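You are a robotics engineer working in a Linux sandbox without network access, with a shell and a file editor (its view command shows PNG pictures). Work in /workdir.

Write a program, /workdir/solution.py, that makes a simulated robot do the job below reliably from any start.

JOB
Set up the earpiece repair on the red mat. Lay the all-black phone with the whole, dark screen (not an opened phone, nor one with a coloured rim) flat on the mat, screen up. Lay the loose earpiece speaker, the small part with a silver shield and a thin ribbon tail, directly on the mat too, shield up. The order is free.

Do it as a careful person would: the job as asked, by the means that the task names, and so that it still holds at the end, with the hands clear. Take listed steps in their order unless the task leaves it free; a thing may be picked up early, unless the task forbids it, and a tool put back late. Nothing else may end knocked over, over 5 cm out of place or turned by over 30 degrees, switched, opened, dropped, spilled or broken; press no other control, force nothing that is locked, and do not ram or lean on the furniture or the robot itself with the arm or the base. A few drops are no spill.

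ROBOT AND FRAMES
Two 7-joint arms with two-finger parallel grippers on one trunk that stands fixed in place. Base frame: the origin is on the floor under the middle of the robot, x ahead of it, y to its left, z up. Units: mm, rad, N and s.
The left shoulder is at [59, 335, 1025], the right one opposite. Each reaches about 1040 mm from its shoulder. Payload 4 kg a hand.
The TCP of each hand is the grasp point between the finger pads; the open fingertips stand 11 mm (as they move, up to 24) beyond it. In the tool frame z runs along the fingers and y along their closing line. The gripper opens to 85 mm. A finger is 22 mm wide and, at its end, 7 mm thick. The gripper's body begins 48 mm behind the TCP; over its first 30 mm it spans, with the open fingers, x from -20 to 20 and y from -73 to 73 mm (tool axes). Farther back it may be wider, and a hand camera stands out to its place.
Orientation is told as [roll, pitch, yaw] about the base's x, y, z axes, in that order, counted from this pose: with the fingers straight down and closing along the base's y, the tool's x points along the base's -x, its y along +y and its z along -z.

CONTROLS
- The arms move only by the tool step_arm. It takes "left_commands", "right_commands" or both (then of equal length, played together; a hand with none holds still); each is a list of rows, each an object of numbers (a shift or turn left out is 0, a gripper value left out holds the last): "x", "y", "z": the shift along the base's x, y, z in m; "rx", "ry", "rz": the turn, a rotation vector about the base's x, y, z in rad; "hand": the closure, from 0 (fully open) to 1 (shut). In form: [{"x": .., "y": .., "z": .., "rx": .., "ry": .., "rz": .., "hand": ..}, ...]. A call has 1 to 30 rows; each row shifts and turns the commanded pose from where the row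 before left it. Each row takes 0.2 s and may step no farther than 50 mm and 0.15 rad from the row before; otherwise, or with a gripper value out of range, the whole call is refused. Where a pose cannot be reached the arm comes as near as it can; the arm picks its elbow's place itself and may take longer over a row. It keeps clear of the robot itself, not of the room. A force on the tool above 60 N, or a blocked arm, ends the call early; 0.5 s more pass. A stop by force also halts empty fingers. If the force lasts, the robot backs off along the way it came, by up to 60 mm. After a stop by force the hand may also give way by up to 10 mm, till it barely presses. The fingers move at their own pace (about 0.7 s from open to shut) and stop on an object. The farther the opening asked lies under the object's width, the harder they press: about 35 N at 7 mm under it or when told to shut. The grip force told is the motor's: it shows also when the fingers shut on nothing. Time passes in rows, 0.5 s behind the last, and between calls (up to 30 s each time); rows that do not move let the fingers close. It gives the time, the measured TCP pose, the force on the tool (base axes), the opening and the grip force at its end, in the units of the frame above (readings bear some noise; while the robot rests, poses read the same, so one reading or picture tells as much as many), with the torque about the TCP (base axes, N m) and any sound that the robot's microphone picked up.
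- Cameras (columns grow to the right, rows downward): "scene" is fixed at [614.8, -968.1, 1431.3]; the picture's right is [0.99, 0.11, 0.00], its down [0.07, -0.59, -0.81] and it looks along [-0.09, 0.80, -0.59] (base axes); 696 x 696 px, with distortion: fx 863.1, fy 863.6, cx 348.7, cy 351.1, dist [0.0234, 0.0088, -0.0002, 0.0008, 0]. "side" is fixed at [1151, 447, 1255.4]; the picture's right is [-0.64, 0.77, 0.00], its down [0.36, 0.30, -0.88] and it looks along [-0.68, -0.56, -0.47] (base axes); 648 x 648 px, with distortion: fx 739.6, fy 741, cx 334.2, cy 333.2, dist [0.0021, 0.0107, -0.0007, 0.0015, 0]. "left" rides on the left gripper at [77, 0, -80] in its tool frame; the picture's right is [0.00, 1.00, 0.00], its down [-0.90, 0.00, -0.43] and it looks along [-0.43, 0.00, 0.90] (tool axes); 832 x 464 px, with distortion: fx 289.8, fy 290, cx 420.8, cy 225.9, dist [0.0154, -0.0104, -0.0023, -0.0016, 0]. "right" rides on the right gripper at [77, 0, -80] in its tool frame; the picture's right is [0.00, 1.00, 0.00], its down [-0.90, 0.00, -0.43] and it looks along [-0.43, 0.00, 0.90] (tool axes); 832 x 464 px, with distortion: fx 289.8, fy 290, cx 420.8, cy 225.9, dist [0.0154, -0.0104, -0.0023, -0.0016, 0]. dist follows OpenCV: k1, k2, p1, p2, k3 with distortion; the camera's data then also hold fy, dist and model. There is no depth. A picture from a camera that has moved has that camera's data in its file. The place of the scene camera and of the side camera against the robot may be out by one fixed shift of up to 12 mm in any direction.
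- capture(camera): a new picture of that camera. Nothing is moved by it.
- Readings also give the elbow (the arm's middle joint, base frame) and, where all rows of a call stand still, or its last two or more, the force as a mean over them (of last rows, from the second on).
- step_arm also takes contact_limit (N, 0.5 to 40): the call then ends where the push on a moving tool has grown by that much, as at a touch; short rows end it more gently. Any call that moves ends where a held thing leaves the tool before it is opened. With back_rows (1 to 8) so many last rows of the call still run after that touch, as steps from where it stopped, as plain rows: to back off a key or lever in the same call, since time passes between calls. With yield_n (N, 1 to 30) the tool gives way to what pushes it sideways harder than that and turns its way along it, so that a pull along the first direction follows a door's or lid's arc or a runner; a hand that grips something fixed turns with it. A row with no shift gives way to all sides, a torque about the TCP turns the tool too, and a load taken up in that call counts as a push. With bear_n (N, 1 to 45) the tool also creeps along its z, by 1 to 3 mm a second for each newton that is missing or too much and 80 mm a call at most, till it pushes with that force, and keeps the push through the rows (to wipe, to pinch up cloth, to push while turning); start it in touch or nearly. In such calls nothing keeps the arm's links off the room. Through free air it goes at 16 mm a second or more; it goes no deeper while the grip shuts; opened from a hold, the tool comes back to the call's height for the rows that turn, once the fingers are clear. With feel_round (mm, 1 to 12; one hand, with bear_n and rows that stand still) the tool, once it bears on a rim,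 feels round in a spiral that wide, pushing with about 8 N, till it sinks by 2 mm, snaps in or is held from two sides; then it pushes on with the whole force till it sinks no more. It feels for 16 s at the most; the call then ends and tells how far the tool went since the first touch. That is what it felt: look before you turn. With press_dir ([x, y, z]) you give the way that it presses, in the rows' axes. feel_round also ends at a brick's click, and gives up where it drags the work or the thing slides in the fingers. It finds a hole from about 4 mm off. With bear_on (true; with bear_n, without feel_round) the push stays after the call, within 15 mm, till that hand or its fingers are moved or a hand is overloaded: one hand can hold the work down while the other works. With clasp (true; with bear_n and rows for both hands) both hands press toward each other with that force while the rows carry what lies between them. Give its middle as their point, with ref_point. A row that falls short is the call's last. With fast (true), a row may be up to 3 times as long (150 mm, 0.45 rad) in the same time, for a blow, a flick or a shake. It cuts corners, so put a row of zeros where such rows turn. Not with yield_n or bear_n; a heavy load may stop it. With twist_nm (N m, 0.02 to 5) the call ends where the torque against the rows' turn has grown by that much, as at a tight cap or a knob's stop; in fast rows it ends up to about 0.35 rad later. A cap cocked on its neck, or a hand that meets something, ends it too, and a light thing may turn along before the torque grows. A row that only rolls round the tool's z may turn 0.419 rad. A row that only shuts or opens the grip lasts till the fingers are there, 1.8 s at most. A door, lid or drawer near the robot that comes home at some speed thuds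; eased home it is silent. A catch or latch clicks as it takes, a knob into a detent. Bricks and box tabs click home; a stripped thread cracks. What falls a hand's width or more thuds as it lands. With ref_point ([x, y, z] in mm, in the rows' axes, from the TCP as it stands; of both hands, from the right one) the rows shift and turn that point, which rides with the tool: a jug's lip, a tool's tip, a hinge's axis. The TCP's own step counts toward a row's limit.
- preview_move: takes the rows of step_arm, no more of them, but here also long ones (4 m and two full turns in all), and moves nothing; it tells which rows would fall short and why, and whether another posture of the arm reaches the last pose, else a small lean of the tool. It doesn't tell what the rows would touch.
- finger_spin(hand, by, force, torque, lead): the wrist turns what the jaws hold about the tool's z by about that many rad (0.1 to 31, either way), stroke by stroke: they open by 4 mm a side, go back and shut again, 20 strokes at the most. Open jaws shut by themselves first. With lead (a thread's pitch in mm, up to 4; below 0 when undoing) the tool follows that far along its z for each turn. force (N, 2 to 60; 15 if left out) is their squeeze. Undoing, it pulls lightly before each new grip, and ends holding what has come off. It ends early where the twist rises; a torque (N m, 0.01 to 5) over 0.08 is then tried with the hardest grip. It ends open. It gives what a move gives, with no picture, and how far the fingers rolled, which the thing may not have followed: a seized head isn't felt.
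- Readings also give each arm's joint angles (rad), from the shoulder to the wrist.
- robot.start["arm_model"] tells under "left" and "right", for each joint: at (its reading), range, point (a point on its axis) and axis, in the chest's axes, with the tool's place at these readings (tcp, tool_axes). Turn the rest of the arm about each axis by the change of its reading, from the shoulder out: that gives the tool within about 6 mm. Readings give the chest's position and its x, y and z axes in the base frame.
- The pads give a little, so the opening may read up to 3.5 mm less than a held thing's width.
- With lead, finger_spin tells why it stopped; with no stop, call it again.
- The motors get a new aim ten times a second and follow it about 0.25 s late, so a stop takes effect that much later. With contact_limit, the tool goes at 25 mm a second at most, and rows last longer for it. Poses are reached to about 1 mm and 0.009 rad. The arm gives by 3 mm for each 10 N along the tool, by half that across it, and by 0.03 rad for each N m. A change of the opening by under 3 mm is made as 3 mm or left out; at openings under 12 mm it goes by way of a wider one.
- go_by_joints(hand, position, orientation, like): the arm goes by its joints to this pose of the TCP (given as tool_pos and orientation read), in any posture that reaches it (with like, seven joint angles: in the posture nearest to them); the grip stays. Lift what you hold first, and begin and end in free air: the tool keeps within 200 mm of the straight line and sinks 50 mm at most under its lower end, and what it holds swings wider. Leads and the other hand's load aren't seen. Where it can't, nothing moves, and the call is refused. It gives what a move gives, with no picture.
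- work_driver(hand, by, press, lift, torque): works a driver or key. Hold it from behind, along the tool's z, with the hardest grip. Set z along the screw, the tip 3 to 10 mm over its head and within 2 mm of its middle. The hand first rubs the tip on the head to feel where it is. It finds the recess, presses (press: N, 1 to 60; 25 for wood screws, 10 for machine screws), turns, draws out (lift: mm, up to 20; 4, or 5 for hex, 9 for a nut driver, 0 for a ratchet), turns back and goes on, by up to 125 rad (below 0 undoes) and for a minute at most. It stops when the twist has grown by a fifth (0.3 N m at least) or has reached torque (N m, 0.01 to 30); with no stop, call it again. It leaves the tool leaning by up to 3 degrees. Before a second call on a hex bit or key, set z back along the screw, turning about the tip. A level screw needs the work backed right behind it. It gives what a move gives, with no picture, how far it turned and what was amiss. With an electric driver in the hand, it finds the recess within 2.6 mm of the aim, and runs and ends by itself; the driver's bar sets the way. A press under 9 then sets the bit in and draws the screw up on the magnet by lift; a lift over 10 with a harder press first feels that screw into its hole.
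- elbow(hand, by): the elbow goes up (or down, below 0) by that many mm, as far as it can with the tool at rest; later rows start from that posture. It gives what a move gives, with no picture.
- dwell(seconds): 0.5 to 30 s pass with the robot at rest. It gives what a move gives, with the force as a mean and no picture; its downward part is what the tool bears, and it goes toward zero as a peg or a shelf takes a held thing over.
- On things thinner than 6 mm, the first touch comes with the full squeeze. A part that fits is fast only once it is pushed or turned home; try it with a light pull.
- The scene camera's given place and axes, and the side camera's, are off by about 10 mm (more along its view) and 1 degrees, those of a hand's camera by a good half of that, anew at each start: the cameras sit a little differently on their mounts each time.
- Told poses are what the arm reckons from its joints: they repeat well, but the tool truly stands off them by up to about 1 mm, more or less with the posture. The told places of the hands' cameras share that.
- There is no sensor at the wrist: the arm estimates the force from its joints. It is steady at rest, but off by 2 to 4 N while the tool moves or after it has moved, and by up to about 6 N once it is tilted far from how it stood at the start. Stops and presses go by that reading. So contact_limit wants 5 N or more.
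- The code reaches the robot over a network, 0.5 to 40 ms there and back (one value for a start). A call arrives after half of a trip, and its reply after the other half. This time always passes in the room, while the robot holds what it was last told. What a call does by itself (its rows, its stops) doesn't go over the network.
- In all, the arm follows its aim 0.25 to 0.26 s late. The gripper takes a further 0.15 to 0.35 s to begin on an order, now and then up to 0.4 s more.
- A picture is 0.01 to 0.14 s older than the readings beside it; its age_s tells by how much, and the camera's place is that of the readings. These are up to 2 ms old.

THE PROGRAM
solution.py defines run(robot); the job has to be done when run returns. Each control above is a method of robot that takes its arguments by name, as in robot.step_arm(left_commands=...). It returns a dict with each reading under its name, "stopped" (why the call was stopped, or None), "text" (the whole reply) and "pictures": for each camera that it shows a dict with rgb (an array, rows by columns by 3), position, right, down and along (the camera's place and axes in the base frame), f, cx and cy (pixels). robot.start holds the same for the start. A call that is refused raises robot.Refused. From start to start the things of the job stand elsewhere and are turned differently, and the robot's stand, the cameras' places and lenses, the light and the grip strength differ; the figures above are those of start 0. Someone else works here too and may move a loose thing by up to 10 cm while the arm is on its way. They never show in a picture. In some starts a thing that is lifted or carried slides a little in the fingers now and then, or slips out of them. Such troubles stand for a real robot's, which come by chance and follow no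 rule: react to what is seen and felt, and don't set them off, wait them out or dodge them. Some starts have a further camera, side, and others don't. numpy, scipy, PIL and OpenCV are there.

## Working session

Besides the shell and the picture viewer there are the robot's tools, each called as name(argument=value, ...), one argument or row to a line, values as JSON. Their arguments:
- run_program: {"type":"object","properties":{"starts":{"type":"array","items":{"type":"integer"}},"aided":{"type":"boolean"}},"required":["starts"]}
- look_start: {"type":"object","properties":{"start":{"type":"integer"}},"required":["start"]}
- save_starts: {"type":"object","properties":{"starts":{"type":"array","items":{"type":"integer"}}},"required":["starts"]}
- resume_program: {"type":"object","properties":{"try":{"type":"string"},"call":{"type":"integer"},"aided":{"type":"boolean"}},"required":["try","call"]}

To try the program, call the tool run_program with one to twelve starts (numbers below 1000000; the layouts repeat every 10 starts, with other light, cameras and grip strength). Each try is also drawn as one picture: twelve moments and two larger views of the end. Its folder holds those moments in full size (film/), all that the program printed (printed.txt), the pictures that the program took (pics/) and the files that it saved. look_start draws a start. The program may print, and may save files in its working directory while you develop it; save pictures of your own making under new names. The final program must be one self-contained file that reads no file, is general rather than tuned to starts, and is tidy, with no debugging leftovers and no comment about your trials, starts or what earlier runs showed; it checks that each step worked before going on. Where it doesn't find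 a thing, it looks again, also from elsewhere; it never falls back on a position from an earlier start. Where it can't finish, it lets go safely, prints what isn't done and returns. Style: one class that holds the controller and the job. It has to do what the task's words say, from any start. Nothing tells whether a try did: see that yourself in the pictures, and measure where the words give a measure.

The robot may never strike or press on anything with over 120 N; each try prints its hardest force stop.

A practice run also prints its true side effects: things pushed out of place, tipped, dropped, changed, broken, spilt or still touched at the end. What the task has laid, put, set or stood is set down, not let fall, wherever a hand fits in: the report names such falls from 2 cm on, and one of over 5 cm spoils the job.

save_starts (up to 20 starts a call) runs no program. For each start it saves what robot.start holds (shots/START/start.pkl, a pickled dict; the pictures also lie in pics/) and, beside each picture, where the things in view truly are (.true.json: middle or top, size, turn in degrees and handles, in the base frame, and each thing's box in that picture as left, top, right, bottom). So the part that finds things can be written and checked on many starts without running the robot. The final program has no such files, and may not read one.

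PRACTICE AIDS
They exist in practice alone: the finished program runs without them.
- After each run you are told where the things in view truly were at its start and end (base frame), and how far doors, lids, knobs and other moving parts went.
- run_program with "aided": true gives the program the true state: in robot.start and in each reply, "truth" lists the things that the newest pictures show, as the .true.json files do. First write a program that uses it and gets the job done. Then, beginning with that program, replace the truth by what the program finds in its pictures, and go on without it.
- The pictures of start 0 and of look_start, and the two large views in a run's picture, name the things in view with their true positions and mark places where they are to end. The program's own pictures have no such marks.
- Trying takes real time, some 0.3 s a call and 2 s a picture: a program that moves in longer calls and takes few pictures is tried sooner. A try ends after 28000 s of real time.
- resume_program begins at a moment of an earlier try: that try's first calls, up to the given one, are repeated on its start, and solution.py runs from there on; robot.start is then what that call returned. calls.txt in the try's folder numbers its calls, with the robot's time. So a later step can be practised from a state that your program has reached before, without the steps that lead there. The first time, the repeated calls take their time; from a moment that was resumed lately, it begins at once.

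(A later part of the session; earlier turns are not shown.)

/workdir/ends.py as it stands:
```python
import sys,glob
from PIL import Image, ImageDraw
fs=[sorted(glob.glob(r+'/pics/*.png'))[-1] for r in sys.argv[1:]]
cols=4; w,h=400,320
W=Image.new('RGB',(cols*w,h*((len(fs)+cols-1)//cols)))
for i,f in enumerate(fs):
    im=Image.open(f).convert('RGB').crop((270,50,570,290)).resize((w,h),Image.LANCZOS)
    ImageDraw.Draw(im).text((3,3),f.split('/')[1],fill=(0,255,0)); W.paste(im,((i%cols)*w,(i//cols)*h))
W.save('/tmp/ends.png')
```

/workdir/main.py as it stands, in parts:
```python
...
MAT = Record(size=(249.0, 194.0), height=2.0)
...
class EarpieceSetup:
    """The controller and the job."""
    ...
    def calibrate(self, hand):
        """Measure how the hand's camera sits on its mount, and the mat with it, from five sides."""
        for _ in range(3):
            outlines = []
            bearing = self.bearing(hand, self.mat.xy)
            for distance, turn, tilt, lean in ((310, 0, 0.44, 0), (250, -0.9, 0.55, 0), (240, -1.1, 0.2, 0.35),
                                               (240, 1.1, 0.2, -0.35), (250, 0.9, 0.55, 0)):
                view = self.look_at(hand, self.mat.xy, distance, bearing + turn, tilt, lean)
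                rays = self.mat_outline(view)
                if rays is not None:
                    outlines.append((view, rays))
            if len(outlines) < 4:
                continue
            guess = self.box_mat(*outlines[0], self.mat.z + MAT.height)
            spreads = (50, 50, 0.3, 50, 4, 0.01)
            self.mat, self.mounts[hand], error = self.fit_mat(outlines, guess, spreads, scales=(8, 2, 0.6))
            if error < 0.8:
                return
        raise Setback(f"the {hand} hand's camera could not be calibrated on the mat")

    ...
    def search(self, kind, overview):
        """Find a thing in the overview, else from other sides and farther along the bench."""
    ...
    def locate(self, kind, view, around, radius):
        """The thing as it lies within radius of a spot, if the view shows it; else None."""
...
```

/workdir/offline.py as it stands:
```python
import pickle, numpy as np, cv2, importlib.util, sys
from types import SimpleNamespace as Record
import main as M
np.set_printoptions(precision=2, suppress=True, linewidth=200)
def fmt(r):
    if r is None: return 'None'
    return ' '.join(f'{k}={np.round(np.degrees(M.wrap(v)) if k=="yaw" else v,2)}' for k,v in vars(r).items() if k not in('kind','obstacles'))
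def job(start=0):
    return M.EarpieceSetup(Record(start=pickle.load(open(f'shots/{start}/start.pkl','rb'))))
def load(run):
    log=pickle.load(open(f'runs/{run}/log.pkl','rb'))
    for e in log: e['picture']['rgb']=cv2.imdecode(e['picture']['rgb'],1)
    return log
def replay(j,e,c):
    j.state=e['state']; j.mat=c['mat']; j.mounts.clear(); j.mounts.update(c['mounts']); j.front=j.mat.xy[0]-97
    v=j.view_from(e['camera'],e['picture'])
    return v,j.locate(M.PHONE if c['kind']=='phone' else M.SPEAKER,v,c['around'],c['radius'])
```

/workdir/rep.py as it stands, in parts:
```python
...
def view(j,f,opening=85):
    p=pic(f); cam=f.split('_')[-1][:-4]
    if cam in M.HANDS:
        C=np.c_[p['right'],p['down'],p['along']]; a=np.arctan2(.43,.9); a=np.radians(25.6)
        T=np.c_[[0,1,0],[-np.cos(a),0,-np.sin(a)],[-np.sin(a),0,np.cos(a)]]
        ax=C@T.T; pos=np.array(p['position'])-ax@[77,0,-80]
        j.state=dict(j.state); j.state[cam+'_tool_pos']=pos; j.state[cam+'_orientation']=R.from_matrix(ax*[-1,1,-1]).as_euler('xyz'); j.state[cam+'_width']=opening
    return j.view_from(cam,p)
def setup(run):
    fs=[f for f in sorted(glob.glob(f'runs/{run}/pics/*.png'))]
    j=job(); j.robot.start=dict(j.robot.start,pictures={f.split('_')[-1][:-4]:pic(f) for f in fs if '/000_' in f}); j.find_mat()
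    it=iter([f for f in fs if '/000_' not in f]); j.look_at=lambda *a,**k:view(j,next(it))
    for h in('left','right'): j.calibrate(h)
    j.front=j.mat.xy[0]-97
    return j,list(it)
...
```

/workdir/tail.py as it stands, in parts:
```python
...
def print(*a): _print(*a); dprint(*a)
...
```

```bash
cd /workdir && cat > t9.py <<'EOF'
from rep import *
import re
TR={120:(740,-210),231:(690,-210),342:(790,-210),453:(790,-210),564:(740,-210),675:(690,-210),786:(790,-210),897:(790,-210),908:(690,-210),1019:(740,-260)}
orig=M.EarpieceSetup.fit_mat
def run(sz):
    def fm(self,outlines,guess,spreads,scales):
        if len(outlines)>1 and sz:
            guess.size=np.array(M.MAT.size); spreads=(*spreads[:3],sz,*spreads[4:])
        r=orig(self,outlines,guess,spreads,scales)
        if len(outlines)>1: self.txt=getattr(self,'txt','')+f' | z {r[0].z:.1f} sz {r[0].size.round(1)} m {r[1][:3].round(1)} e {r[2]:.2f}'
        return r
    M.EarpieceSetup.fit_mat=fm
    for k,tr in TR.items():
        j,fs=setup(f'012_start{k}'); s=''
        for f,r in zip(fs[:4],(420,130,130,15)):
            if 'right' not in f: break
            t=j.locate(M.PHONE,view(j,f),j.seen['phone'].xy if 'phone' in j.seen else j.mat.xy,r)
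            if t: j.seen['phone']=t
            if r!=130: s+=f' || {(t.xy-tr).round(1)} {t.size.round(1)}' if t else ' || None'
        print(k,j.txt,s,flush=True)
run(float(sys.argv[1]))
EOF
python t9.py 0 > /tmp/r1.txt & python t9.py 1.5 > /tmp/r2.txt; wait; cat /tmp/r1.txt; echo; cat /tmp/r2.txt
```

```text
120  | z 749.3 sz [247.5 193.2] m [ 2.3 -1.7 -0.2] e 0.23 | z 749.7 sz [252.2 196.4] m [5.3 1.3 5.1] e 0.47  || [ 0.6 -2.8] [148.3  72.2] || [0.5 2.3] [147.   74.5]
231  | z 749.9 sz [251.6 196.2] m [ 2.3 -4.1  8.2] e 0.19 | z 749.2 sz [241.7 188.3] m [ 1.4 -1.8 -7.8] e 0.28  || [-1.3  6.7] [142.4  68.7] || [-0.2  0.2] [147.   67.8]
342  | z 749.3 sz [249.  194.1] m [-0.4  0.7  4.4] e 0.22 | z 749.5 sz [248.  193.1] m [ 2.8 -4.1 -1.6] e 0.17  || [-2.3  1.6] [144.6  69.9] || [-1.  -0.4] [147.   71.3]
453  | z 750.0 sz [250.6 195.4] m [ 1.8 -0.2  5.3] e 0.17 | z 749.9 sz [245.5 191.3] m [ 3.4  4.7 -1. ] e 0.21  || [0.4 3.4] [144.3  69.8] || [ 0.2 -0.7] [147.  70.]
564  | z 749.4 sz [244.3 190.5] m [ 3.  -6.1 -5.8] e 0.21 | z 749.1 sz [252.2 196.4] m [ 3.8 -1.1  8.9] e 0.23  || [-1.3 -3.4] [147.6  72. ] || [-0.  -0.1] [147.   74.9]
675  | z 750.0 sz [247.7 193.3] m [-0.4 -4.   4.1] e 0.18 | z 748.8 sz [245.  190.8] m [-1.3 -6.3 -4.3] e 0.23  || [-1.1  1.8] [143.7  69.6] || [-0.5 -1.7] [147.  70.]
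786  | z 749.3 sz [249.6 194.6] m [-2.1 -4.3  4.6] e 0.16 | z 748.5 sz [245.  190.7] m [ 2.   4.3 -1.7] e 0.15  || [-3.   2.5] [143.9  69.7] || [-1.4 -1.1] [147.   70.2]
897  | z 749.7 sz [248.7 194. ] m [1.2 3.5 6. ] e 0.24 | z 749.2 sz [241.5 188.1] m [-1.9 -2.7 -9.8] e 0.31  || [-0.   6.6] [142.6  69.2] || [-0.3 -0.2] [147.   67.7]
908  | z 748.8 sz [246.2 192.1] m [11.6 -2.6 -3.8] e 0.20 | z 750.3 sz [247.3 192.6] m [1.5 2.7 3.2] e 0.24  || [-3.   0.1] [145.4  70.7] || [-1.2 -1. ] [147.   71.6]
1019  | z 750.4 sz [249.4 194.7] m [ 3.5 -1.   8.7] e 0.26 | z 748.8 sz [248.8 193.7] m [1.8 2.6 1.1] e 0.22  || [ 0.3 -2. ] [146.   71.2] || [ 0.9 -1.6] [147.   72.4]

120  | z 749.3 sz [248.5 194. ] m [ 2.4 -1.4 -1.2] e 0.24 | z 749.8 sz [249.6 194.4] m [5.  0.7 7.5] e 0.45  || [ 0.5 -0.8] [147.3  71.6] || [0.5 1.7] [147.   72.7]
231  | z 750.0 sz [249.5 194.6] m [ 2.  -4.6 10.1] e 0.18 | z 749.2 sz [247.6 192.8] m [  2.1  -0.3 -13.6] e 0.21  || [-1.1  2.7] [144.1  69.9] || [0.2 0.6] [147.   71.1]
342  | z 749.3 sz [249.  194.1] m [-0.5  0.7  4.4] e 0.22 | z 749.5 sz [248.8 193.8] m [ 2.9 -3.8 -2.4] e 0.16  || [-2.3  1. ] [144.9  70.1] || [-0.9 -0.3] [147.   71.8]
453  | z 750.0 sz [249.3 194.4] m [ 1.6 -0.6  6.6] e 0.16 | z 749.9 sz [248.3 193.4] m [ 3.7  5.4 -3.7] e 0.20  || [0.5 1.6] [145.2  70.4] || [ 0.3 -0.2] [147.   71.6]
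564  | z 749.0 sz [248.  193.5] m [ 3.4 -5.4 -9.6] e 0.17 | z 749.1 sz [249.7 194.5] m [ 3.6 -1.6 11.2] e 0.20  || [-1.3 -1.7] [146.7  71.5] || [-0.1 -0.7] [147.   73.1]
675  | z 750.0 sz [248.6 194. ] m [-0.4 -3.8  3.2] e 0.18 | z 748.7 sz [248.3 193.4] m [-0.9 -5.4 -7.6] e 0.24  || [-1.  -0.5] [144.9  70.3] || [-0.2 -1.4] [147.  72.]
786  | z 749.3 sz [249.1 194.2] m [-2.2 -4.4  5. ] e 0.15 | z 748.5 sz [248.2 193.1] m [ 2.4  5.2 -4.7] e 0.17  || [-2.9  0.5] [144.9  70.3] || [-1.1 -0.6] [147.   71.9]
897  | z 749.7 sz [248.9 194.1] m [1.2 3.5 5.9] e 0.24 | z 749.3 sz [247.6 192.8] m [ -1.2  -1.3 -16.1] e 0.24  || [0.1 2.6] [144.6  70.4] || [0.2 0.5] [147.   70.9]
908  | z 748.8 sz [248.2 193.7] m [12.  -2.1 -5.9] e 0.20 | z 750.3 sz [248.7 193.6] m [1.7 3.  1.9] e 0.28  || [-2.9 -0.7] [145.8  71. ] || [-1.1 -0.8] [147.   72.4]
1019  | z 750.4 sz [249.  194.3] m [ 3.4 -1.1  9.1] e 0.25 | z 748.8 sz [249.  193.9] m [1.8 2.7 0.9] e 0.22  || [ 0.3 -2.1] [146.   71.2] || [ 0.9 -1.6] [147.   72.5]
```

```bash
cd /workdir && sed -i 's/spreads=(\*spreads\[:3\],sz,\*spreads\[4:\])/spreads=(*spreads[:3],sz,float(sys.argv[2]),spreads[5])/' t9.py && (python t9.py 50 12 > /tmp/r1.txt & python t9.py 2 8 > /tmp/r2.txt; wait; cat /tmp/r1.txt; echo; cat /tmp/r2.txt)
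```

```text
120  | z 749.3 sz [247.5 193.2] m [ 2.4 -1.7 -0.2] e 0.23 | z 749.4 sz [250.  194.5] m [5.5 0.8 7.8] e 0.40  || [ 0.5 -0.5] [147.   71.5] || [0.8 1.7] [147.   72.8]
231  | z 749.8 sz [248.5 193.8] m [ 1.9 -5.1 11.3] e 0.20 | z 749.5 sz [245.8 191.3] m [  1.9  -0.8 -12.2] e 0.16  || [-1.2  3.9] [143.6  69.5] || [0.1 0.6] [147.   70.1]
342  | z 749.2 sz [247.6 193. ] m [-0.6  0.3  5.9] e 0.19 | z 749.5 sz [248.4 193.4] m [ 3.  -4.2 -2. ] e 0.17  || [-2.2  1.4] [144.6  70. ] || [-0.8 -0.2] [147.   71.5]
453  | z 749.8 sz [248.8 194. ] m [ 1.6 -0.7  7.2] e 0.14 | z 750.0 sz [246.7 192.2] m [ 3.7  5.2 -2.2] e 0.20  || [0.4 2.7] [144.6  70. ] || [ 0.3 -0.6] [147.   70.7]
564  | z 749.2 sz [247.  192.6] m [ 3.6 -6.  -8.8] e 0.16 | z 748.8 sz [249.1 193.9] m [ 3.7 -1.8 12.1] e 0.17  || [-1.3 -1.1] [146.3  71.3] || [-0.1 -0.9] [147.   72.7]
675  | z 749.9 sz [246.2 192. ] m [-0.6 -4.6  5.7] e 0.17 | z 748.9 sz [246.4 191.9] m [-1.1 -6.4 -6. ] e 0.23  || [-1.   0.8] [144.2  69.9] || [-0.3 -1.2] [147.   70.9]
786  | z 749.2 sz [247.6 193. ] m [-2.4 -4.9  6.6] e 0.13 | z 748.6 sz [246.3 191.7] m [ 2.2  4.9 -2.9] e 0.15  || [-3.   1.8] [144.3  69.9] || [-1.3 -1. ] [147.   70.8]
897  | z 749.7 sz [247.2 192.8] m [1.1 3.2 7.6] e 0.20 | z 749.7 sz [246.7 192.1] m [ -1.4  -1.7 -15.7] e 0.23  || [0.1 3. ] [144.4  70.2] || [0.2 0.5] [147.   70.6]
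908  | z 749.0 sz [248.  193.6] m [12.6 -2.2 -5.9] e 0.18 | z 750.2 sz [246.6 192. ] m [1.4 2.6 4. ] e 0.23  || [-3.1  0.7] [145.1  70.6] || [-1.3 -1.3] [147.   71.1]
1019  | z 750.2 sz [246.6 192.4] m [ 3.2 -1.8 11.6] e 0.19 | z 748.8 sz [248.8 193.7] m [1.8 2.7 1.2] e 0.21  || [ 0.3 -1.9] [145.9  71.2] || [ 0.9 -1.7] [147.   72.3]

120  | z 749.3 sz [248.4 193.9] m [ 2.5 -1.5 -1.1] e 0.24 | z 749.5 sz [249.4 194.1] m [5.4 0.6 8.2] e 0.39  || [ 0.5 -0.2] [146.9  71.4] || [0.7 1.6] [147.   72.5]
231  | z 749.8 sz [249.  194.1] m [ 1.9 -4.9 10.9] e 0.20 | z 749.5 sz [248.1 193.1] m [  2.1  -0.2 -14.5] e 0.19  || [-1.1  2.3] [144.3  70. ] || [0.2 0.7] [147.   71.4]
342  | z 749.3 sz [248.6 193.8] m [-0.5  0.7  4.9] e 0.21 | z 749.5 sz [248.8 193.7] m [ 3.  -4.  -2.5] e 0.16  || [-2.2  1.1] [144.8  70.1] || [-0.8 -0.2] [147.   71.8]
453  | z 749.9 sz [249.  194.1] m [ 1.6 -0.6  7. ] e 0.15 | z 750.0 sz [248.3 193.5] m [ 3.9  5.7 -3.9] e 0.21  || [0.5 1.6] [145.2  70.3] || [ 0.4 -0.4] [147.   71.6]
564  | z 749.1 sz [248.3 193.7] m [  3.7  -5.6 -10.1] e 0.16 | z 748.8 sz [249.3 194.1] m [ 3.7 -1.8 11.9] e 0.18  || [-1.3 -1.2] [146.4  71.4] || [-0.1 -0.8] [147.   72.8]
675  | z 749.9 sz [248.1 193.6] m [-0.4 -4.   3.8] e 0.17 | z 748.9 sz [248.4 193.4] m [-0.9 -5.8 -7.9] e 0.23  || [-0.9 -0.5] [144.9  70.3] || [-0.2 -1.1] [147.   72.1]
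786  | z 749.2 sz [248.7 193.8] m [-2.3 -4.6  5.6] e 0.14 | z 748.6 sz [248.2 193.2] m [ 2.5  5.4 -4.8] e 0.16  || [-2.9  0.5] [144.9  70.3] || [-1.1 -0.7] [147.   71.9]
897  | z 749.6 sz [248.5 193.8] m [1.2 3.5 6.4] e 0.23 | z 749.7 sz [248.2 193.3] m [ -1.2  -1.3 -17.2] e 0.23  || [0.1 2. ] [144.9  70.5] || [0.3 0.6] [147.   71.4]
908  | z 749.0 sz [248.5 193.9] m [12.6 -2.  -6.3] e 0.18 | z 750.3 sz [248.4 193.4] m [1.7 3.  2.3] e 0.28  || [-3.  -0.5] [145.7  70.9] || [-1.1 -0.9] [147.   72.2]
1019  | z 750.2 sz [248.3 193.8] m [ 3.5 -1.3  9.9] e 0.21 | z 748.8 sz [249.  193.9] m [1.8 2.8 0.9] e 0.21  || [ 0.3 -2.1] [146.   71.2] || [ 0.9 -1.7] [147.   72.4]
```

```bash
cd /workdir && sed -i 's/spreads = (50, 50, 0.3, 50, 4, 0.01)/spreads = (50, 50, 0.3, 50, 12, 0.01)/' main.py && grep -n "spreads = " main.py && cat main.py tail.py > solution.py && cat show.sh
```

```text
689:            spreads = (50, 50, 0.3, 50, 12, 0.01)
#!/bin/bash
# show.sh run... : the dev log without the locate lines that succeeded
for r in "$@"; do echo "== $r"; grep -v "locate.*score" $r/dev.txt | grep -v "rough mat\|  cal " | sed -e 's/left hand): //;s/right hand): //;s/eft hand): //;s/the force on the tool changed.*/touch/' -e 's/array//g' | cut -c1-200; done
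```

run_program(
  starts=[231,2001,2015,2026,2033,2048,2052,2066,2077,2089],
)

```text
start 231: the program ran to its end; ended at 156 s after 80 calls; force stops 0; side effects: none; picture: runs/013_start231/film.png
truly, at the start (base frame, mm): black phone middle [690.0, -210.0, 753.0], turned 0.0 degrees; red silicone mat middle [699.0, 15.0, 751.0], turned -92.0 degrees; shielded earpiece speaker middle [682.0, 226.0, 752.0], turned 140.0 degrees; black phone display middle [690.0, -210.0, 757.0], turned 0.0 degrees; black phone side button middle [726.0, -182.0, 753.0], slid to -0.0 (shut 0.0, open 1.0); small glue cap middle [675.0, -371.0, 751.0], turned -90.0 degrees; squeezed glue tube middle [748.0, -406.0, 757.0], turned -90.0 degrees; small bracket middle [822.0, -115.0, 757.0], turned -145.0 degrees; grey display backplate middle [837.0, -100.0, 756.0], turned -97.0 degrees; screw tray middle [838.0, -103.0, 755.0], turned -98.0 degrees; small bracket middle [835.0, -71.0, 757.0], turned -105.0 degrees; small bracket middle [846.0, -95.0, 757.0], turned -95.0 degrees; removed phone display middle [874.0, -331.0, 807.0], turned -128.0 degrees; right white box middle [842.0, -368.0, 778.0], turned -93.0 degrees; small bracket middle [844.0, -73.0, 757.0], turned -35.0 degrees; speaker grille middle [867.0, -140.0, 756.0], turned -98.0 degrees
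truly, at the end (base frame, mm): black phone middle [698.0, -6.0, 755.0], turned -2.0 degrees; red silicone mat middle [699.0, 14.0, 751.0], turned -92.0 degrees; shielded earpiece speaker middle [702.0, 98.0, 754.0], turned 178.0 degrees; small glue cap middle [675.0, -371.0, 751.0], turned -90.0 degrees; denim rag middle [665.0, 538.0, 762.0], its own corners [[576.0, 636.0, 740.0], [605.0, 422.0, 752.0], [751.0, 440.0, 767.0], [720.0, 655.0, 767.0]], 100% lying open; squeezed glue tube middle [748.0, -406.0, 757.0], turned -90.0 degrees; black work pad middle [782.0, 502.0, 758.0], turned -90.0 degrees; teal opening lever middle [819.0, -406.0, 756.0], turned -3.0 degrees; teal card holder middle [824.0, -386.0, 757.0], turned -93.0 degrees; right white box middle [842.0, -368.0, 778.0], turned -93.0 degrees; pink pick middle [842.0, -380.0, 761.0], turned -28.0 degrees; removed phone display middle [874.0, -331.0, 807.0], turned -128.0 degrees; purple pick case middle [862.0, -392.0, 758.0], turned -93.0 degrees; opened phone middle [873.0, 347.0, 770.0], turned -105.0 degrees
truly, parts that move: black phone side button slides from 0 (shut) to 1 (open) mm: -0 at the start, -0 to -0 on the way, -0 at the end; grey pliers arm turns from 0 (shut) to 6 (open) degrees: -0 at the start, -0 to -0 on the way, -0 at the end; red capped screwdriver swivel turns from 0 (shut) to 360 (open) degrees: 0 at the start, 0 to 0 on the way, 0 at the end
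Done: the phone and the speaker lie on the mat.

start 2001: the program ran to its end; ended at 158 s after 85 calls; force stops 0; side effects: none; picture: runs/013_start2001/film.png
truly, at the start (base frame, mm): black phone middle [690.0, -210.0, 753.0], turned 0.0 degrees; red silicone mat middle [699.0, 14.0, 751.0], turned -92.0 degrees; shielded earpiece speaker middle [682.0, 226.0, 752.0], turned 140.0 degrees; black phone display middle [690.0, -210.0, 757.0], turned 0.0 degrees; black phone side button middle [726.0, -182.0, 753.0], slid to -0.0 (shut 0.0, open 1.0); small glue cap middle [675.0, -371.0, 751.0], turned -90.0 degrees; small bracket middle [822.0, -115.0, 757.0], turned -145.0 degrees; grey display backplate middle [837.0, -100.0, 756.0], turned -97.0 degrees; screw tray middle [838.0, -103.0, 755.0], turned -98.0 degrees; small bracket middle [835.0, -71.0, 757.0], turned -105.0 degrees; small bracket middle [846.0, -95.0, 757.0], turned -95.0 degrees; squeezed glue tube middle [748.0, -406.0, 757.0], turned -90.0 degrees; small bracket middle [844.0, -73.0, 757.0], turned -35.0 degrees; small bracket middle [842.0, -57.0, 757.0], turned -80.0 degrees; small bracket middle [854.0, -104.0, 757.0], turned -105.0 degrees; speaker grille middle [867.0, -140.0, 756.0], turned -98.0 degrees
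truly, at the end (base frame, mm): black phone middle [699.0, -9.0, 755.0], turned -1.0 degrees; red silicone mat middle [699.0, 14.0, 751.0], turned -92.0 degrees; shielded earpiece speaker middle [694.0, 97.0, 754.0], turned 177.0 degrees; small glue cap middle [675.0, -371.0, 751.0], turned -90.0 degrees; denim rag middle [665.0, 538.0, 762.0], its own corners [[576.0, 636.0, 740.0], [605.0, 422.0, 752.0], [751.0, 440.0, 767.0], [720.0, 655.0, 767.0]], 100% lying open; squeezed glue tube middle [748.0, -406.0, 757.0], turned -90.0 degrees; black work pad middle [782.0, 502.0, 758.0], turned -91.0 degrees; teal opening lever middle [819.0, -406.0, 756.0], turned -3.0 degrees; teal card holder middle [824.0, -386.0, 757.0], turned -93.0 degrees; right white box middle [842.0, -369.0, 778.0], turned -93.0 degrees; pink pick middle [842.0, -380.0, 761.0], turned -28.0 degrees; removed phone display middle [874.0, -331.0, 807.0], turned -128.0 degrees; purple pick case middle [862.0, -392.0, 758.0], turned -93.0 degrees; opened phone middle [873.0, 347.0, 770.0], turned -105.0 degrees; blue test board middle [873.0, -506.0, 757.0], turned -45.0 degrees
truly, parts that move: black phone side button slides from 0 (shut) to 1 (open) mm: -0 at the start, -0 to -0 on the way, -0 at the end; grey pliers arm turns from 0 (shut) to 6 (open) degrees: -0 at the start, -0 to -0 on the way, -0 at the end; red capped screwdriver swivel turns from 0 (shut) to 360 (open) degrees: 0 at the start, 0 to 0 on the way, 0 at the end
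Done: the phone and the speaker lie on the mat.

start 2015: the program ran to its end; ended at 150 s after 80 calls; force stops 0; side effects: none; picture: runs/013_start2015/film.png
truly, at the start (base frame, mm): black phone middle [690.0, -210.0, 753.0], turned 0.0 degrees; red silicone mat middle [699.0, 14.0, 751.0], turned -92.0 degrees; shielded earpiece speaker middle [660.0, 179.0, 752.0], turned 9.0 degrees; black phone display middle [690.0, -210.0, 757.0], turned 0.0 degrees; black phone side button middle [726.0, -182.0, 753.0], slid to -0.0 (shut 0.0, open 1.0); small glue cap middle [675.0, -371.0, 751.0], turned -90.0 degrees; small bracket middle [822.0, -115.0, 757.0], turned -145.0 degrees; grey display backplate middle [837.0, -100.0, 756.0], turned -97.0 degrees; squeezed glue tube middle [748.0, -406.0, 757.0], turned -90.0 degrees; screw tray middle [838.0, -103.0, 755.0], turned -98.0 degrees; small bracket middle [835.0, -71.0, 757.0], turned -105.0 degrees; left foam tray middle [848.0, 201.0, 755.0], turned -89.0 degrees; small bracket middle [846.0, -95.0, 757.0], turned -95.0 degrees; small bracket middle [844.0, -73.0, 757.0], turned -35.0 degrees; small bracket middle [854.0, -104.0, 757.0], turned -105.0 degrees; small bracket middle [842.0, -57.0, 757.0], turned -80.0 degrees
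truly, at the end (base frame, mm): black phone middle [699.0, -8.0, 755.0], turned -2.0 degrees; red silicone mat middle [699.0, 14.0, 751.0], turned -92.0 degrees; shielded earpiece speaker middle [652.0, 108.0, 754.0], turned -2.0 degrees; small glue cap middle [675.0, -371.0, 751.0], turned -90.0 degrees; denim rag middle [665.0, 538.0, 762.0], its own corners [[576.0, 636.0, 740.0], [605.0, 422.0, 752.0], [751.0, 440.0, 767.0], [720.0, 655.0, 767.0]], 100% lying open; squeezed glue tube middle [748.0, -406.0, 757.0], turned -90.0 degrees; black work pad middle [782.0, 502.0, 758.0], turned -91.0 degrees; teal opening lever middle [819.0, -406.0, 756.0], turned -3.0 degrees; teal card holder middle [824.0, -386.0, 757.0], turned -93.0 degrees; right white box middle [842.0, -369.0, 778.0], turned -93.0 degrees; pink pick middle [842.0, -380.0, 761.0], turned -28.0 degrees; removed phone display middle [874.0, -331.0, 807.0], turned -128.0 degrees; purple pick case middle [862.0, -392.0, 758.0], turned -93.0 degrees; opened phone middle [873.0, 347.0, 770.0], turned -105.0 degrees; blue test board middle [873.0, -506.0, 757.0], turned -45.0 degrees
truly, parts that move: black phone side button slides from 0 (shut) to 1 (open) mm: -0 at the start, -0 to -0 on the way, -0 at the end; grey pliers arm turns from 0 (shut) to 6 (open) degrees: -0 at the start, -0 to -0 on the way, -0 at the end; red capped screwdriver swivel turns from 0 (shut) to 360 (open) degrees: 0 at the start, 0 to 0 on the way, 0 at the end
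Done: the phone and the speaker lie on the mat.

start 2026: the program ran to its end; ended at 152 s after 80 calls; force stops 0; side effects: none; picture: runs/013_start2026/film.png
truly, at the start (base frame, mm): black phone middle [790.0, -210.0, 753.0], turned 0.0 degrees; red silicone mat middle [799.0, 14.0, 751.0], turned -92.0 degrees; shielded earpiece speaker middle [726.0, 208.0, 752.0], turned -37.0 degrees; denim rag middle [765.0, 538.0, 762.0], its own corners [[676.0, 636.0, 740.0], [705.0, 422.0, 752.0], [851.0, 440.0, 767.0], [820.0, 655.0, 767.0]], 100% lying open; black work pad middle [882.0, 502.0, 758.0], turned -91.0 degrees; left foam tray middle [948.0, 201.0, 755.0], turned -89.0 degrees
truly, at the end (base frame, mm): black phone middle [797.0, -24.0, 755.0], turned -92.0 degrees; red silicone mat middle [799.0, 14.0, 751.0], turned -92.0 degrees; shielded earpiece speaker middle [793.0, 67.0, 754.0], turned -2.0 degrees; small glue cap middle [775.0, -371.0, 751.0], turned -90.0 degrees; denim rag middle [765.0, 538.0, 762.0], its own corners [[676.0, 636.0, 740.0], [705.0, 422.0, 752.0], [851.0, 440.0, 767.0], [820.0, 655.0, 767.0]], 100% lying open; squeezed glue tube middle [848.0, -406.0, 757.0], turned -90.0 degrees; black work pad middle [882.0, 502.0, 758.0], turned -91.0 degrees
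truly, parts that move: grey pliers arm turns from 0 (shut) to 6 (open) degrees: -0 at the start, -0 to -0 on the way, -0 at the end; black phone side button slides from 0 (shut) to 1 (open) mm: -0 at the start, -0 to -0 on the way, -0 at the end; red capped screwdriver swivel turns from 0 (shut) to 360 (open) degrees: 0 at the start, 0 to 0 on the way, 0 at the end
Done: the phone and the speaker lie on the mat.

start 2033: the program ran to its end; ended at 157 s after 80 calls; force stops 0; side effects: none; picture: runs/013_start2033/film.png
truly, at the start (base frame, mm): black phone middle [790.0, -210.0, 753.0], turned 0.0 degrees; red silicone mat middle [799.0, 14.0, 751.0], turned -92.0 degrees; shielded earpiece speaker middle [789.0, 241.0, 752.0], turned -19.0 degrees; black phone display middle [790.0, -210.0, 757.0], turned 0.0 degrees; black phone side button middle [826.0, -182.0, 753.0], slid to -0.0 (shut 0.0, open 1.0); small glue cap middle [775.0, -371.0, 751.0], turned -90.0 degrees
truly, at the end (base frame, mm): black phone middle [798.0, -22.0, 755.0], turned -92.0 degrees; red silicone mat middle [799.0, 14.0, 751.0], turned -92.0 degrees; shielded earpiece speaker middle [792.0, 67.0, 754.0], turned -2.0 degrees; small glue cap middle [775.0, -371.0, 751.0], turned -90.0 degrees; denim rag middle [765.0, 538.0, 762.0], its own corners [[676.0, 636.0, 740.0], [705.0, 422.0, 752.0], [851.0, 440.0, 767.0], [820.0, 655.0, 767.0]], 100% lying open; squeezed glue tube middle [848.0, -406.0, 757.0], turned -90.0 degrees; black work pad middle [882.0, 502.0, 758.0], turned -91.0 degrees
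truly, parts that move: black phone side button slides from 0 (shut) to 1 (open) mm: -0 at the start, -0 to -0 on the way, -0 at the end; grey pliers arm turns from 0 (shut) to 6 (open) degrees: -0 at the start, -0 to -0 on the way, -0 at the end; red capped screwdriver swivel turns from 0 (shut) to 360 (open) degrees: 0 at the start, 0 to 0 on the way, 0 at the end
Done: the phone and the speaker lie on the mat.

start 2048: the program ran to its end; ended at 159 s after 85 calls; force stops 0; side effects: none; picture: runs/013_start2048/film.png
truly, at the start (base frame, mm): black phone middle [690.0, -210.0, 753.0], turned 0.0 degrees; red silicone mat middle [699.0, 14.0, 751.0], turned -92.0 degrees; shielded earpiece speaker middle [625.0, 197.0, 752.0], turned -1.0 degrees; denim rag middle [665.0, 538.0, 762.0], its own corners [[576.0, 636.0, 740.0], [605.0, 422.0, 752.0], [751.0, 440.0, 767.0], [720.0, 655.0, 767.0]], 100% lying open; left foam tray middle [848.0, 201.0, 755.0], turned -89.0 degrees; opened phone middle [873.0, 347.0, 770.0], turned -105.0 degrees; black work pad middle [782.0, 502.0, 758.0], turned -91.0 degrees; camera module middle [888.0, 202.0, 758.0], turned -80.0 degrees; purple film scrap middle [890.0, 176.0, 755.0], turned -86.0 degrees; pink film strip middle [873.0, 125.0, 753.0], turned -88.0 degrees; black flex cable middle [915.0, 197.0, 756.0], turned -90.0 degrees; pink film strip middle [888.0, 118.0, 754.0], turned -88.0 degrees; pink film strip middle [903.0, 118.0, 754.0], turned -88.0 degrees; cotton swab middle [855.0, 38.0, 757.0], turned -101.0 degrees; cotton swab middle [885.0, 63.0, 760.0], turned 19.0 degrees; paste jar lid middle [971.0, 343.0, 791.0], turned -90.0 degrees
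truly, at the end (base frame, mm): black phone middle [696.0, -7.0, 755.0], turned -2.0 degrees; red silicone mat middle [699.0, 14.0, 751.0], turned -92.0 degrees; shielded earpiece speaker middle [649.0, 106.0, 754.0], turned -2.0 degrees; small glue cap middle [675.0, -371.0, 751.0], turned -90.0 degrees; denim rag middle [665.0, 538.0, 762.0], its own corners [[576.0, 636.0, 740.0], [605.0, 422.0, 752.0], [751.0, 440.0, 767.0], [720.0, 655.0, 767.0]], 100% lying open; squeezed glue tube middle [748.0, -406.0, 757.0], turned -90.0 degrees; black work pad middle [782.0, 502.0, 758.0], turned -91.0 degrees; brass wool ball middle [814.0, -361.0, 760.0], turned -90.0 degrees; teal opening lever middle [819.0, -406.0, 756.0], turned -3.0 degrees; teal card holder middle [824.0, -386.0, 757.0], turned -93.0 degrees; right white box middle [842.0, -369.0, 778.0], turned -93.0 degrees; pink pick middle [842.0, -380.0, 761.0], turned -28.0 degrees; removed phone display middle [874.0, -331.0, 807.0], turned -128.0 degrees; purple pick case middle [862.0, -392.0, 758.0], turned -93.0 degrees; opened phone middle [873.0, 347.0, 770.0], turned -105.0 degrees; blue test board middle [873.0, -506.0, 757.0], turned -45.0 degrees
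truly, parts that move: grey pliers arm turns from 0 (shut) to 6 (open) degrees: -0 at the start, -0 to -0 on the way, -0 at the end; black phone side button slides from 0 (shut) to 1 (open) mm: -0 at the start, -0 to -0 on the way, -0 at the end; red capped screwdriver swivel turns from 0 (shut) to 360 (open) degrees: 0 at the start, 0 to 0 on the way, 0 at the end
Done: the phone and the speaker lie on the mat.

start 2052: the program ran to its end; ended at 159 s after 85 calls; force stops 0; side effects: none; picture: runs/013_start2052/film.png
truly, at the start (base frame, mm): black phone middle [790.0, -210.0, 753.0], turned 0.0 degrees; red silicone mat middle [799.0, 14.0, 751.0], turned -92.0 degrees; shielded earpiece speaker middle [721.0, 202.0, 752.0], turned -115.0 degrees
truly, at the end (base frame, mm): black phone middle [797.0, -22.0, 755.0], turned -92.0 degrees; red silicone mat middle [799.0, 14.0, 751.0], turned -92.0 degrees; shielded earpiece speaker middle [801.0, 60.0, 754.0], turned 178.0 degrees; small glue cap middle [775.0, -371.0, 751.0], turned -90.0 degrees; denim rag middle [765.0, 538.0, 762.0], its own corners [[676.0, 636.0, 740.0], [705.0, 422.0, 752.0], [851.0, 440.0, 767.0], [820.0, 655.0, 767.0]], 100% lying open; squeezed glue tube middle [848.0, -406.0, 757.0], turned -90.0 degrees; black work pad middle [882.0, 502.0, 758.0], turned -91.0 degrees
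truly, parts that move: grey pliers arm turns from 0 (shut) to 6 (open) degrees: -0 at the start, -0 to -0 on the way, -0 at the end; black phone side button slides from 0 (shut) to 1 (open) mm: -0 at the start, -0 to -0 on the way, -0 at the end; red capped screwdriver swivel turns from 0 (shut) to 360 (open) degrees: 0 at the start, 0 to 0 on the way, 0 at the end
Done: the phone and the speaker lie on the mat.

start 2066: the program ran to its end; ended at 155 s after 84 calls; force stops 0; side effects: none; picture: runs/013_start2066/film.png
truly, at the start (base frame, mm): black phone middle [790.0, -210.0, 753.0], turned 0.0 degrees; red silicone mat middle [799.0, 14.0, 751.0], turned -92.0 degrees; shielded earpiece speaker middle [726.0, 208.0, 752.0], turned -37.0 degrees; black phone display middle [790.0, -210.0, 757.0], turned 0.0 degrees; small glue cap middle [775.0, -371.0, 751.0], turned -90.0 degrees; black phone side button middle [826.0, -182.0, 753.0], slid to -0.0 (shut 0.0, open 1.0)
truly, at the end (base frame, mm): black phone middle [799.0, -24.0, 755.0], turned -91.0 degrees; red silicone mat middle [799.0, 14.0, 751.0], turned -92.0 degrees; shielded earpiece speaker middle [795.0, 67.0, 754.0], turned -2.0 degrees; small glue cap middle [775.0, -371.0, 751.0], turned -90.0 degrees; denim rag middle [765.0, 538.0, 762.0], its own corners [[676.0, 636.0, 740.0], [705.0, 422.0, 752.0], [851.0, 440.0, 767.0], [820.0, 655.0, 767.0]], 100% lying open; squeezed glue tube middle [848.0, -406.0, 757.0], turned -90.0 degrees; black work pad middle [882.0, 502.0, 758.0], turned -91.0 degrees
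truly, parts that move: black phone side button slides from 0 (shut) to 1 (open) mm: -0 at the start, -0 to -0 on the way, -0 at the end; grey pliers arm turns from 0 (shut) to 6 (open) degrees: -0 at the start, -0 to -0 on the way, -0 at the end; red capped screwdriver swivel turns from 0 (shut) to 360 (open) degrees: 0 at the start, 0 to 0 on the way, 0 at the end
Setback: stopped in row 11 (left hand): the held thing left the tool; the commanded pose is now the measured one
Done: the phone and the speaker lie on the mat.

start 2077: the program ran to its end; ended at 189 s after 101 calls; force stops 0; side effects: none; picture: runs/013_start2077/film.png
truly, at the start (base frame, mm): black phone middle [790.0, -210.0, 753.0], turned 0.0 degrees; red silicone mat middle [799.0, 14.0, 751.0], turned -92.0 degrees; shielded earpiece speaker middle [743.0, 208.0, 752.0], turned -43.0 degrees
truly, at the end (base frame, mm): black phone middle [799.0, -24.0, 755.0], turned -92.0 degrees; red silicone mat middle [799.0, 14.0, 751.0], turned -92.0 degrees; shielded earpiece speaker middle [796.0, 68.0, 754.0], turned -2.0 degrees; small glue cap middle [775.0, -371.0, 751.0], turned -90.0 degrees; denim rag middle [765.0, 538.0, 762.0], its own corners [[676.0, 636.0, 740.0], [705.0, 422.0, 752.0], [851.0, 440.0, 767.0], [820.0, 655.0, 767.0]], 100% lying open; squeezed glue tube middle [848.0, -406.0, 757.0], turned -90.0 degrees; black work pad middle [882.0, 502.0, 758.0], turned -91.0 degrees
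truly, parts that move: grey pliers arm turns from 0 (shut) to 6 (open) degrees: -0 at the start, -0 to -0 on the way, -0 at the end; black phone side button slides from 0 (shut) to 1 (open) mm: -0 at the start, -0 to -0 on the way, -0 at the end; red capped screwdriver swivel turns from 0 (shut) to 360 (open) degrees: 0 at the start, 0 to 0 on the way, 0 at the end
Setback: stopped in row 10 (left hand): the held thing left the tool; the commanded pose is now the measured one
Done: the phone and the speaker lie on the mat.

start 2089: the program ran to its end; ended at 190 s after 101 calls; force stops 0; side effects: none; picture: runs/013_start2089/film.png
truly, at the start (base frame, mm): black phone middle [740.0, -260.0, 753.0], turned 0.0 degrees; red silicone mat middle [749.0, -35.0, 751.0], turned -92.0 degrees; shielded earpiece speaker middle [752.0, 184.0, 752.0], turned -14.0 degrees; left foam tray middle [898.0, 151.0, 755.0], turned -89.0 degrees
truly, at the end (base frame, mm): black phone middle [735.0, -57.0, 755.0], turned -2.0 degrees; red silicone mat middle [749.0, -35.0, 751.0], turned -92.0 degrees; shielded earpiece speaker middle [754.0, 54.0, 754.0], turned -2.0 degrees; denim rag middle [715.0, 488.0, 762.0], its own corners [[626.0, 586.0, 740.0], [655.0, 372.0, 752.0], [801.0, 390.0, 767.0], [770.0, 605.0, 767.0]], 100% lying open; small glue cap middle [725.0, -421.0, 751.0], turned -90.0 degrees; squeezed glue tube middle [798.0, -456.0, 757.0], turned -90.0 degrees; black work pad middle [832.0, 452.0, 758.0], turned -90.0 degrees; teal card holder middle [874.0, -436.0, 757.0], turned -93.0 degrees; teal opening lever middle [869.0, -456.0, 756.0], turned -3.0 degrees; right white box middle [892.0, -418.0, 778.0], turned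 -93.0 degrees; pink pick middle [892.0, -430.0, 761.0], turned -28.0 degrees
truly, parts that move: black phone side button slides from 0 (shut) to 1 (open) mm: -0 at the start, -0 to -0 on the way, -0 at the end; grey pliers arm turns from 0 (shut) to 6 (open) degrees: -0 at the start, -0 to -0 on the way, -0 at the end; red capped screwdriver swivel turns from 0 (shut) to 360 (open) degrees: 0 at the start, 0 to 0 on the way, 0 at the end
Setback: stopped in row 7 (right hand): the held thing left the tool; the commanded pose is now the measured one
Done: the phone and the speaker lie on the mat.
```

```bash
cd /workdir && ./show.sh runs/013_start2066 runs/013_start2077 runs/013_start2089 | grep -v "plan\|jaws" | cut -c1-170; grep -h "locate" runs/013_*/dev.txt | grep -c None; python - <<'EOF'
import re,glob,numpy as np
P={};S={}
for f in glob.glob('/workdir/runs/013_*/dev.txt'):
    for l in open(f):
        m=re.search(r'locate (\w+) v\d+ r=(\d+): .*score=(\S+)',l)
        if not m: continue
        if m.group(1)=='phone': P.setdefault(m.group(2),[]).append([float(m.group(3))]+[float(re.search(k+r'=(\S+)',l).group(1)) for k in('dark','plain','tinted')]+[float(x) for x in re.search(r'size=\[(.*?)\]',l).group(1).split()]+[max(int(x) for x in re.search(r'ends=\[(.*?)\]',l).group(1).split())])
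        else: S.setdefault(m.group(2),[]).append(float(m.group(3)))
for k,v in P.items(): print('phone',k,len(v),'score dark plain tinted L W end: min',np.min(v,0),'max',np.max(v,0))
for k,v in S.items(): print('speaker',k,len(v),min(v),np.median(v))
EOF
python ends.py runs/013_*
```

```text
== runs/013_start2066
  [82.8] touch right [ 790.  -211.9  765.4] [90.03 23.21 -1.37] tipz 749.8 w 85.2 g 0.7 F [-4.5, 2.2, 1.7] (touch
  [86.9] hold right [ 790.1 -212.2  769.4] [89.51 22.81 -1.27] tipz 749.9 w 72.0 g 42.8 F [-0.2, 1.6, 3.4]  
  [88.2] hold right [ 790.4 -212.3  786.8] [89.37 22.81 -1.48] tipz 767.1 w 72.0 g 42.0 F [-1.9, 0.8, -1.3]  
  [92.1] hold right [798.2 -25.  786.9] [-1.7  23.1  -1.21] tipz 767.4 w 72.0 g 42.3 F [-2.7, 2.2, -1.2]  
  [96.2] touch right [798.7 -24.8 771.2] [-1.6  22.81 -1.  ] tipz 751.9 w 72.0 g 42.4 F [-2.5, 2.0, -0.1] (touch
  [133.4] touch left [758.9 180.4 775.5] [-32.81  14.09   0.  ] tipz 749.6 w 22.0 g 0.4 F [0.5, -0.9, 0.0] (touch
  [137.3] hold left [758.9 180.3 775.7] [-33.27  14.09   0.  ] tipz 749.5 w 12.0 g 27.7 F [0.4, 0.2, -1.1]  
  [138.7] hold left [759.2 180.2 794.2] [-33.27  14.21   0.  ] tipz 768.0 w 12.0 g 27.8 F [0.6, -0.1, -1.5]  
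Setback: stopped in row 11 (the held thing left the tool; the commanded pose is now the measured one
Done: the phone and the speaker lie on the mat.
== runs/013_start2077
  [83.6] touch right [ 791.3 -211.   765.9] [89.18 23.05 -1.9 ] tipz 749.8 w 85.3 g 0.8 F [-0.7, 0.1, 4.9]  
  [87.8] hold right [ 790.4 -212.6  770.4] [89.79 22.42 -2.01] tipz 750.4 w 72.0 g 27.5 F [-0.7, -1.7, 5.1]  
  [90.0] hold right [ 790.5 -212.3  787.3] [89.81 22.93 -1.64] tipz 767.5 w 72.0 g 27.5 F [-0.1, 0.1, -1.3]  
  [94.0] hold right [799.  -25.  787.3] [-2.55 22.83 -2.43] tipz 766.9 w 72.0 g 27.5 F [1.9, -1.1, -1.6]  
  [98.0] touch right [798.7 -24.5 772.5] [-2.41 22.76 -2.11] tipz 752.4 w 72.0 g 27.6 F [1.0, -0.9, 0.5] (touch
  [129.8] touch left [734.6 211.6 775.1] [-43.81  13.81   0.22] tipz 749.2 w 21.6 g 0.5 F [-1.0, 1.1, 5.5]  
  [133.8] hold left [734.4 212.3 775.4] [-43.62  14.09  -0.17] tipz 749.2 w 12.0 g 26.4 F [-0.3, 0.4, 5.8]  
  [135.2] hold left [733.7 212.5 790.2] [-43.65  13.98  -0.28] tipz 764.0 w 12.0 g 26.3 F [1.1, 0.5, 0.3]  
Setback: stopped in row 10 (the held thing left the tool; the commanded pose is now the measured one
  [163.7] touch left [762.7 139.1 777. ] [-16.16  13.87   0.11] tipz 751.1 w 22.4 g 0.2 F [0.5, 0.5, 3.0] (touch
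  [167.8] hold left [761.9 138.9 777.3] [-16.68  14.04   0.11] tipz 751.1 w 12.0 g 27.4 F [0.7, 0.5, 0.7]  
  [169.1] hold left [762.5 139.1 795.1] [-16.68  14.04   0.11] tipz 768.9 w 12.0 g 27.4 F [1.1, 1.8, -1.0]  
  [171.1] hold left [784.7  64.1 795. ] [-2.38 14.09 -0.22] tipz 768.8 w 12.0 g 28.0 F [-1.1, 0.4, 2.3]  
  [175.7] touch left [785.2  64.2 777.5] [-2.4  14.09 -0.28] tipz 751.3 w 12.0 g 27.1 F [0.1, 0.7, 2.0] (touch
Done: the phone and the speaker lie on the mat.
== runs/013_start2089
  [85.0] touch right [ 741.3 -260.4  763.7] [89.83 13.98 -0.17] tipz 750.2 w 85.2 g 0.5 F [-0.1, 0.3, 2.9] (touch
  [89.3] hold right [ 741.2 -260.6  767.9] [89.82 13.58  0.  ] tipz 750.3 w 72.0 g 23.7 F [-1.0, -0.4, 4.6]  
  [90.6] hold right [ 741.4 -260.3  785.1] [89.82 13.58  0.  ] tipz 767.5 w 72.0 g 23.9 F [0.3, -1.5, 0.1]  
Setback: stopped in row 7 (the held thing left the tool; the commanded pose is now the measured one
  [118.4] touch right [ 741.3 -218.8  763.2] [89.82 13.81  0.  ] tipz 749.9 w 85.6 g 0.1 F [-1.6, -0.7, 6.7]  
  [123.4] hold right [ 742.1 -219.6  768. ] [89.93 14.5   0.  ] tipz 750.2 w 72.0 g 23.4 F [1.5, -1.9, 2.6]  
  [124.7] hold right [ 741.9 -219.5  784.7] [89.93 14.5   0.  ] tipz 766.9 w 72.0 g 23.3 F [-0.4, -0.5, -0.2]  
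  [128.1] hold right [735.1 -58.5 784.5] [87.84 13.69  0.11] tipz 766.8 w 72.0 g 23.8 F [-1.0, 0.3, -0.8]  
  [132.0] touch right [735.  -57.9 769.9] [87.81 13.69  0.  ] tipz 752.2 w 72.0 g 23.9 F [-0.6, -1.0, 0.8] (touch
  [164.6] touch left [742.5 183.7 776. ] [-14.73  14.21  -0.11] tipz 750.1 w 21.6 g 0.0 F [-1.1, 0.5, 1.7] (touch
  [168.3] hold left [742.  182.5 776. ] [-14.27  13.69   0.11] tipz 749.9 w 12.0 g 18.2 F [-1.0, -0.4, 0.9]  
  [169.8] hold left [742.1 182.5 794.4] [-14.27  13.69   0.11] tipz 768.3 w 12.0 g 17.8 F [-1.7, 0.0, 0.9]  
  [172.4] hold left [744.3  50.6 794. ] [-2.18 13.98  0.11] tipz 767.8 w 12.0 g 18.1 F [-1.1, 1.4, 0.2]  
  [176.3] touch left [744.3  50.5 778.1] [-2.21 13.98  0.  ] tipz 752.0 w 12.0 g 18.3 F [-1.1, -0.6, 1.7] (touch
Done: the phone and the speaker lie on the mat.
0
phone 420 32 score dark plain tinted L W end: min [  0.88   0.5    0.94   0.   142.8   69.5   15.  ] max [  1.     1.     1.     0.   147.08  71.67  15.  ]
phone 130 22 score dark plain tinted L W end: min [  0.89   0.86   0.91   0.   143.15  69.52  15.  ] max [1.000e+00 9.200e-01 9.500e-01 1.000e-02 1.470e+02 7.181e+01 1.500e+01]
phone 15 11 score dark plain tinted L W end: min [  0.99   0.87   0.89   0.   147.    69.33  14.  ] max [  1.     0.92   0.92   0.   147.    72.1   15.  ]
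speaker 420 32 0.88 0.92
speaker 130 26 0.84 0.94
speaker 15 11 0.82 0.89
```

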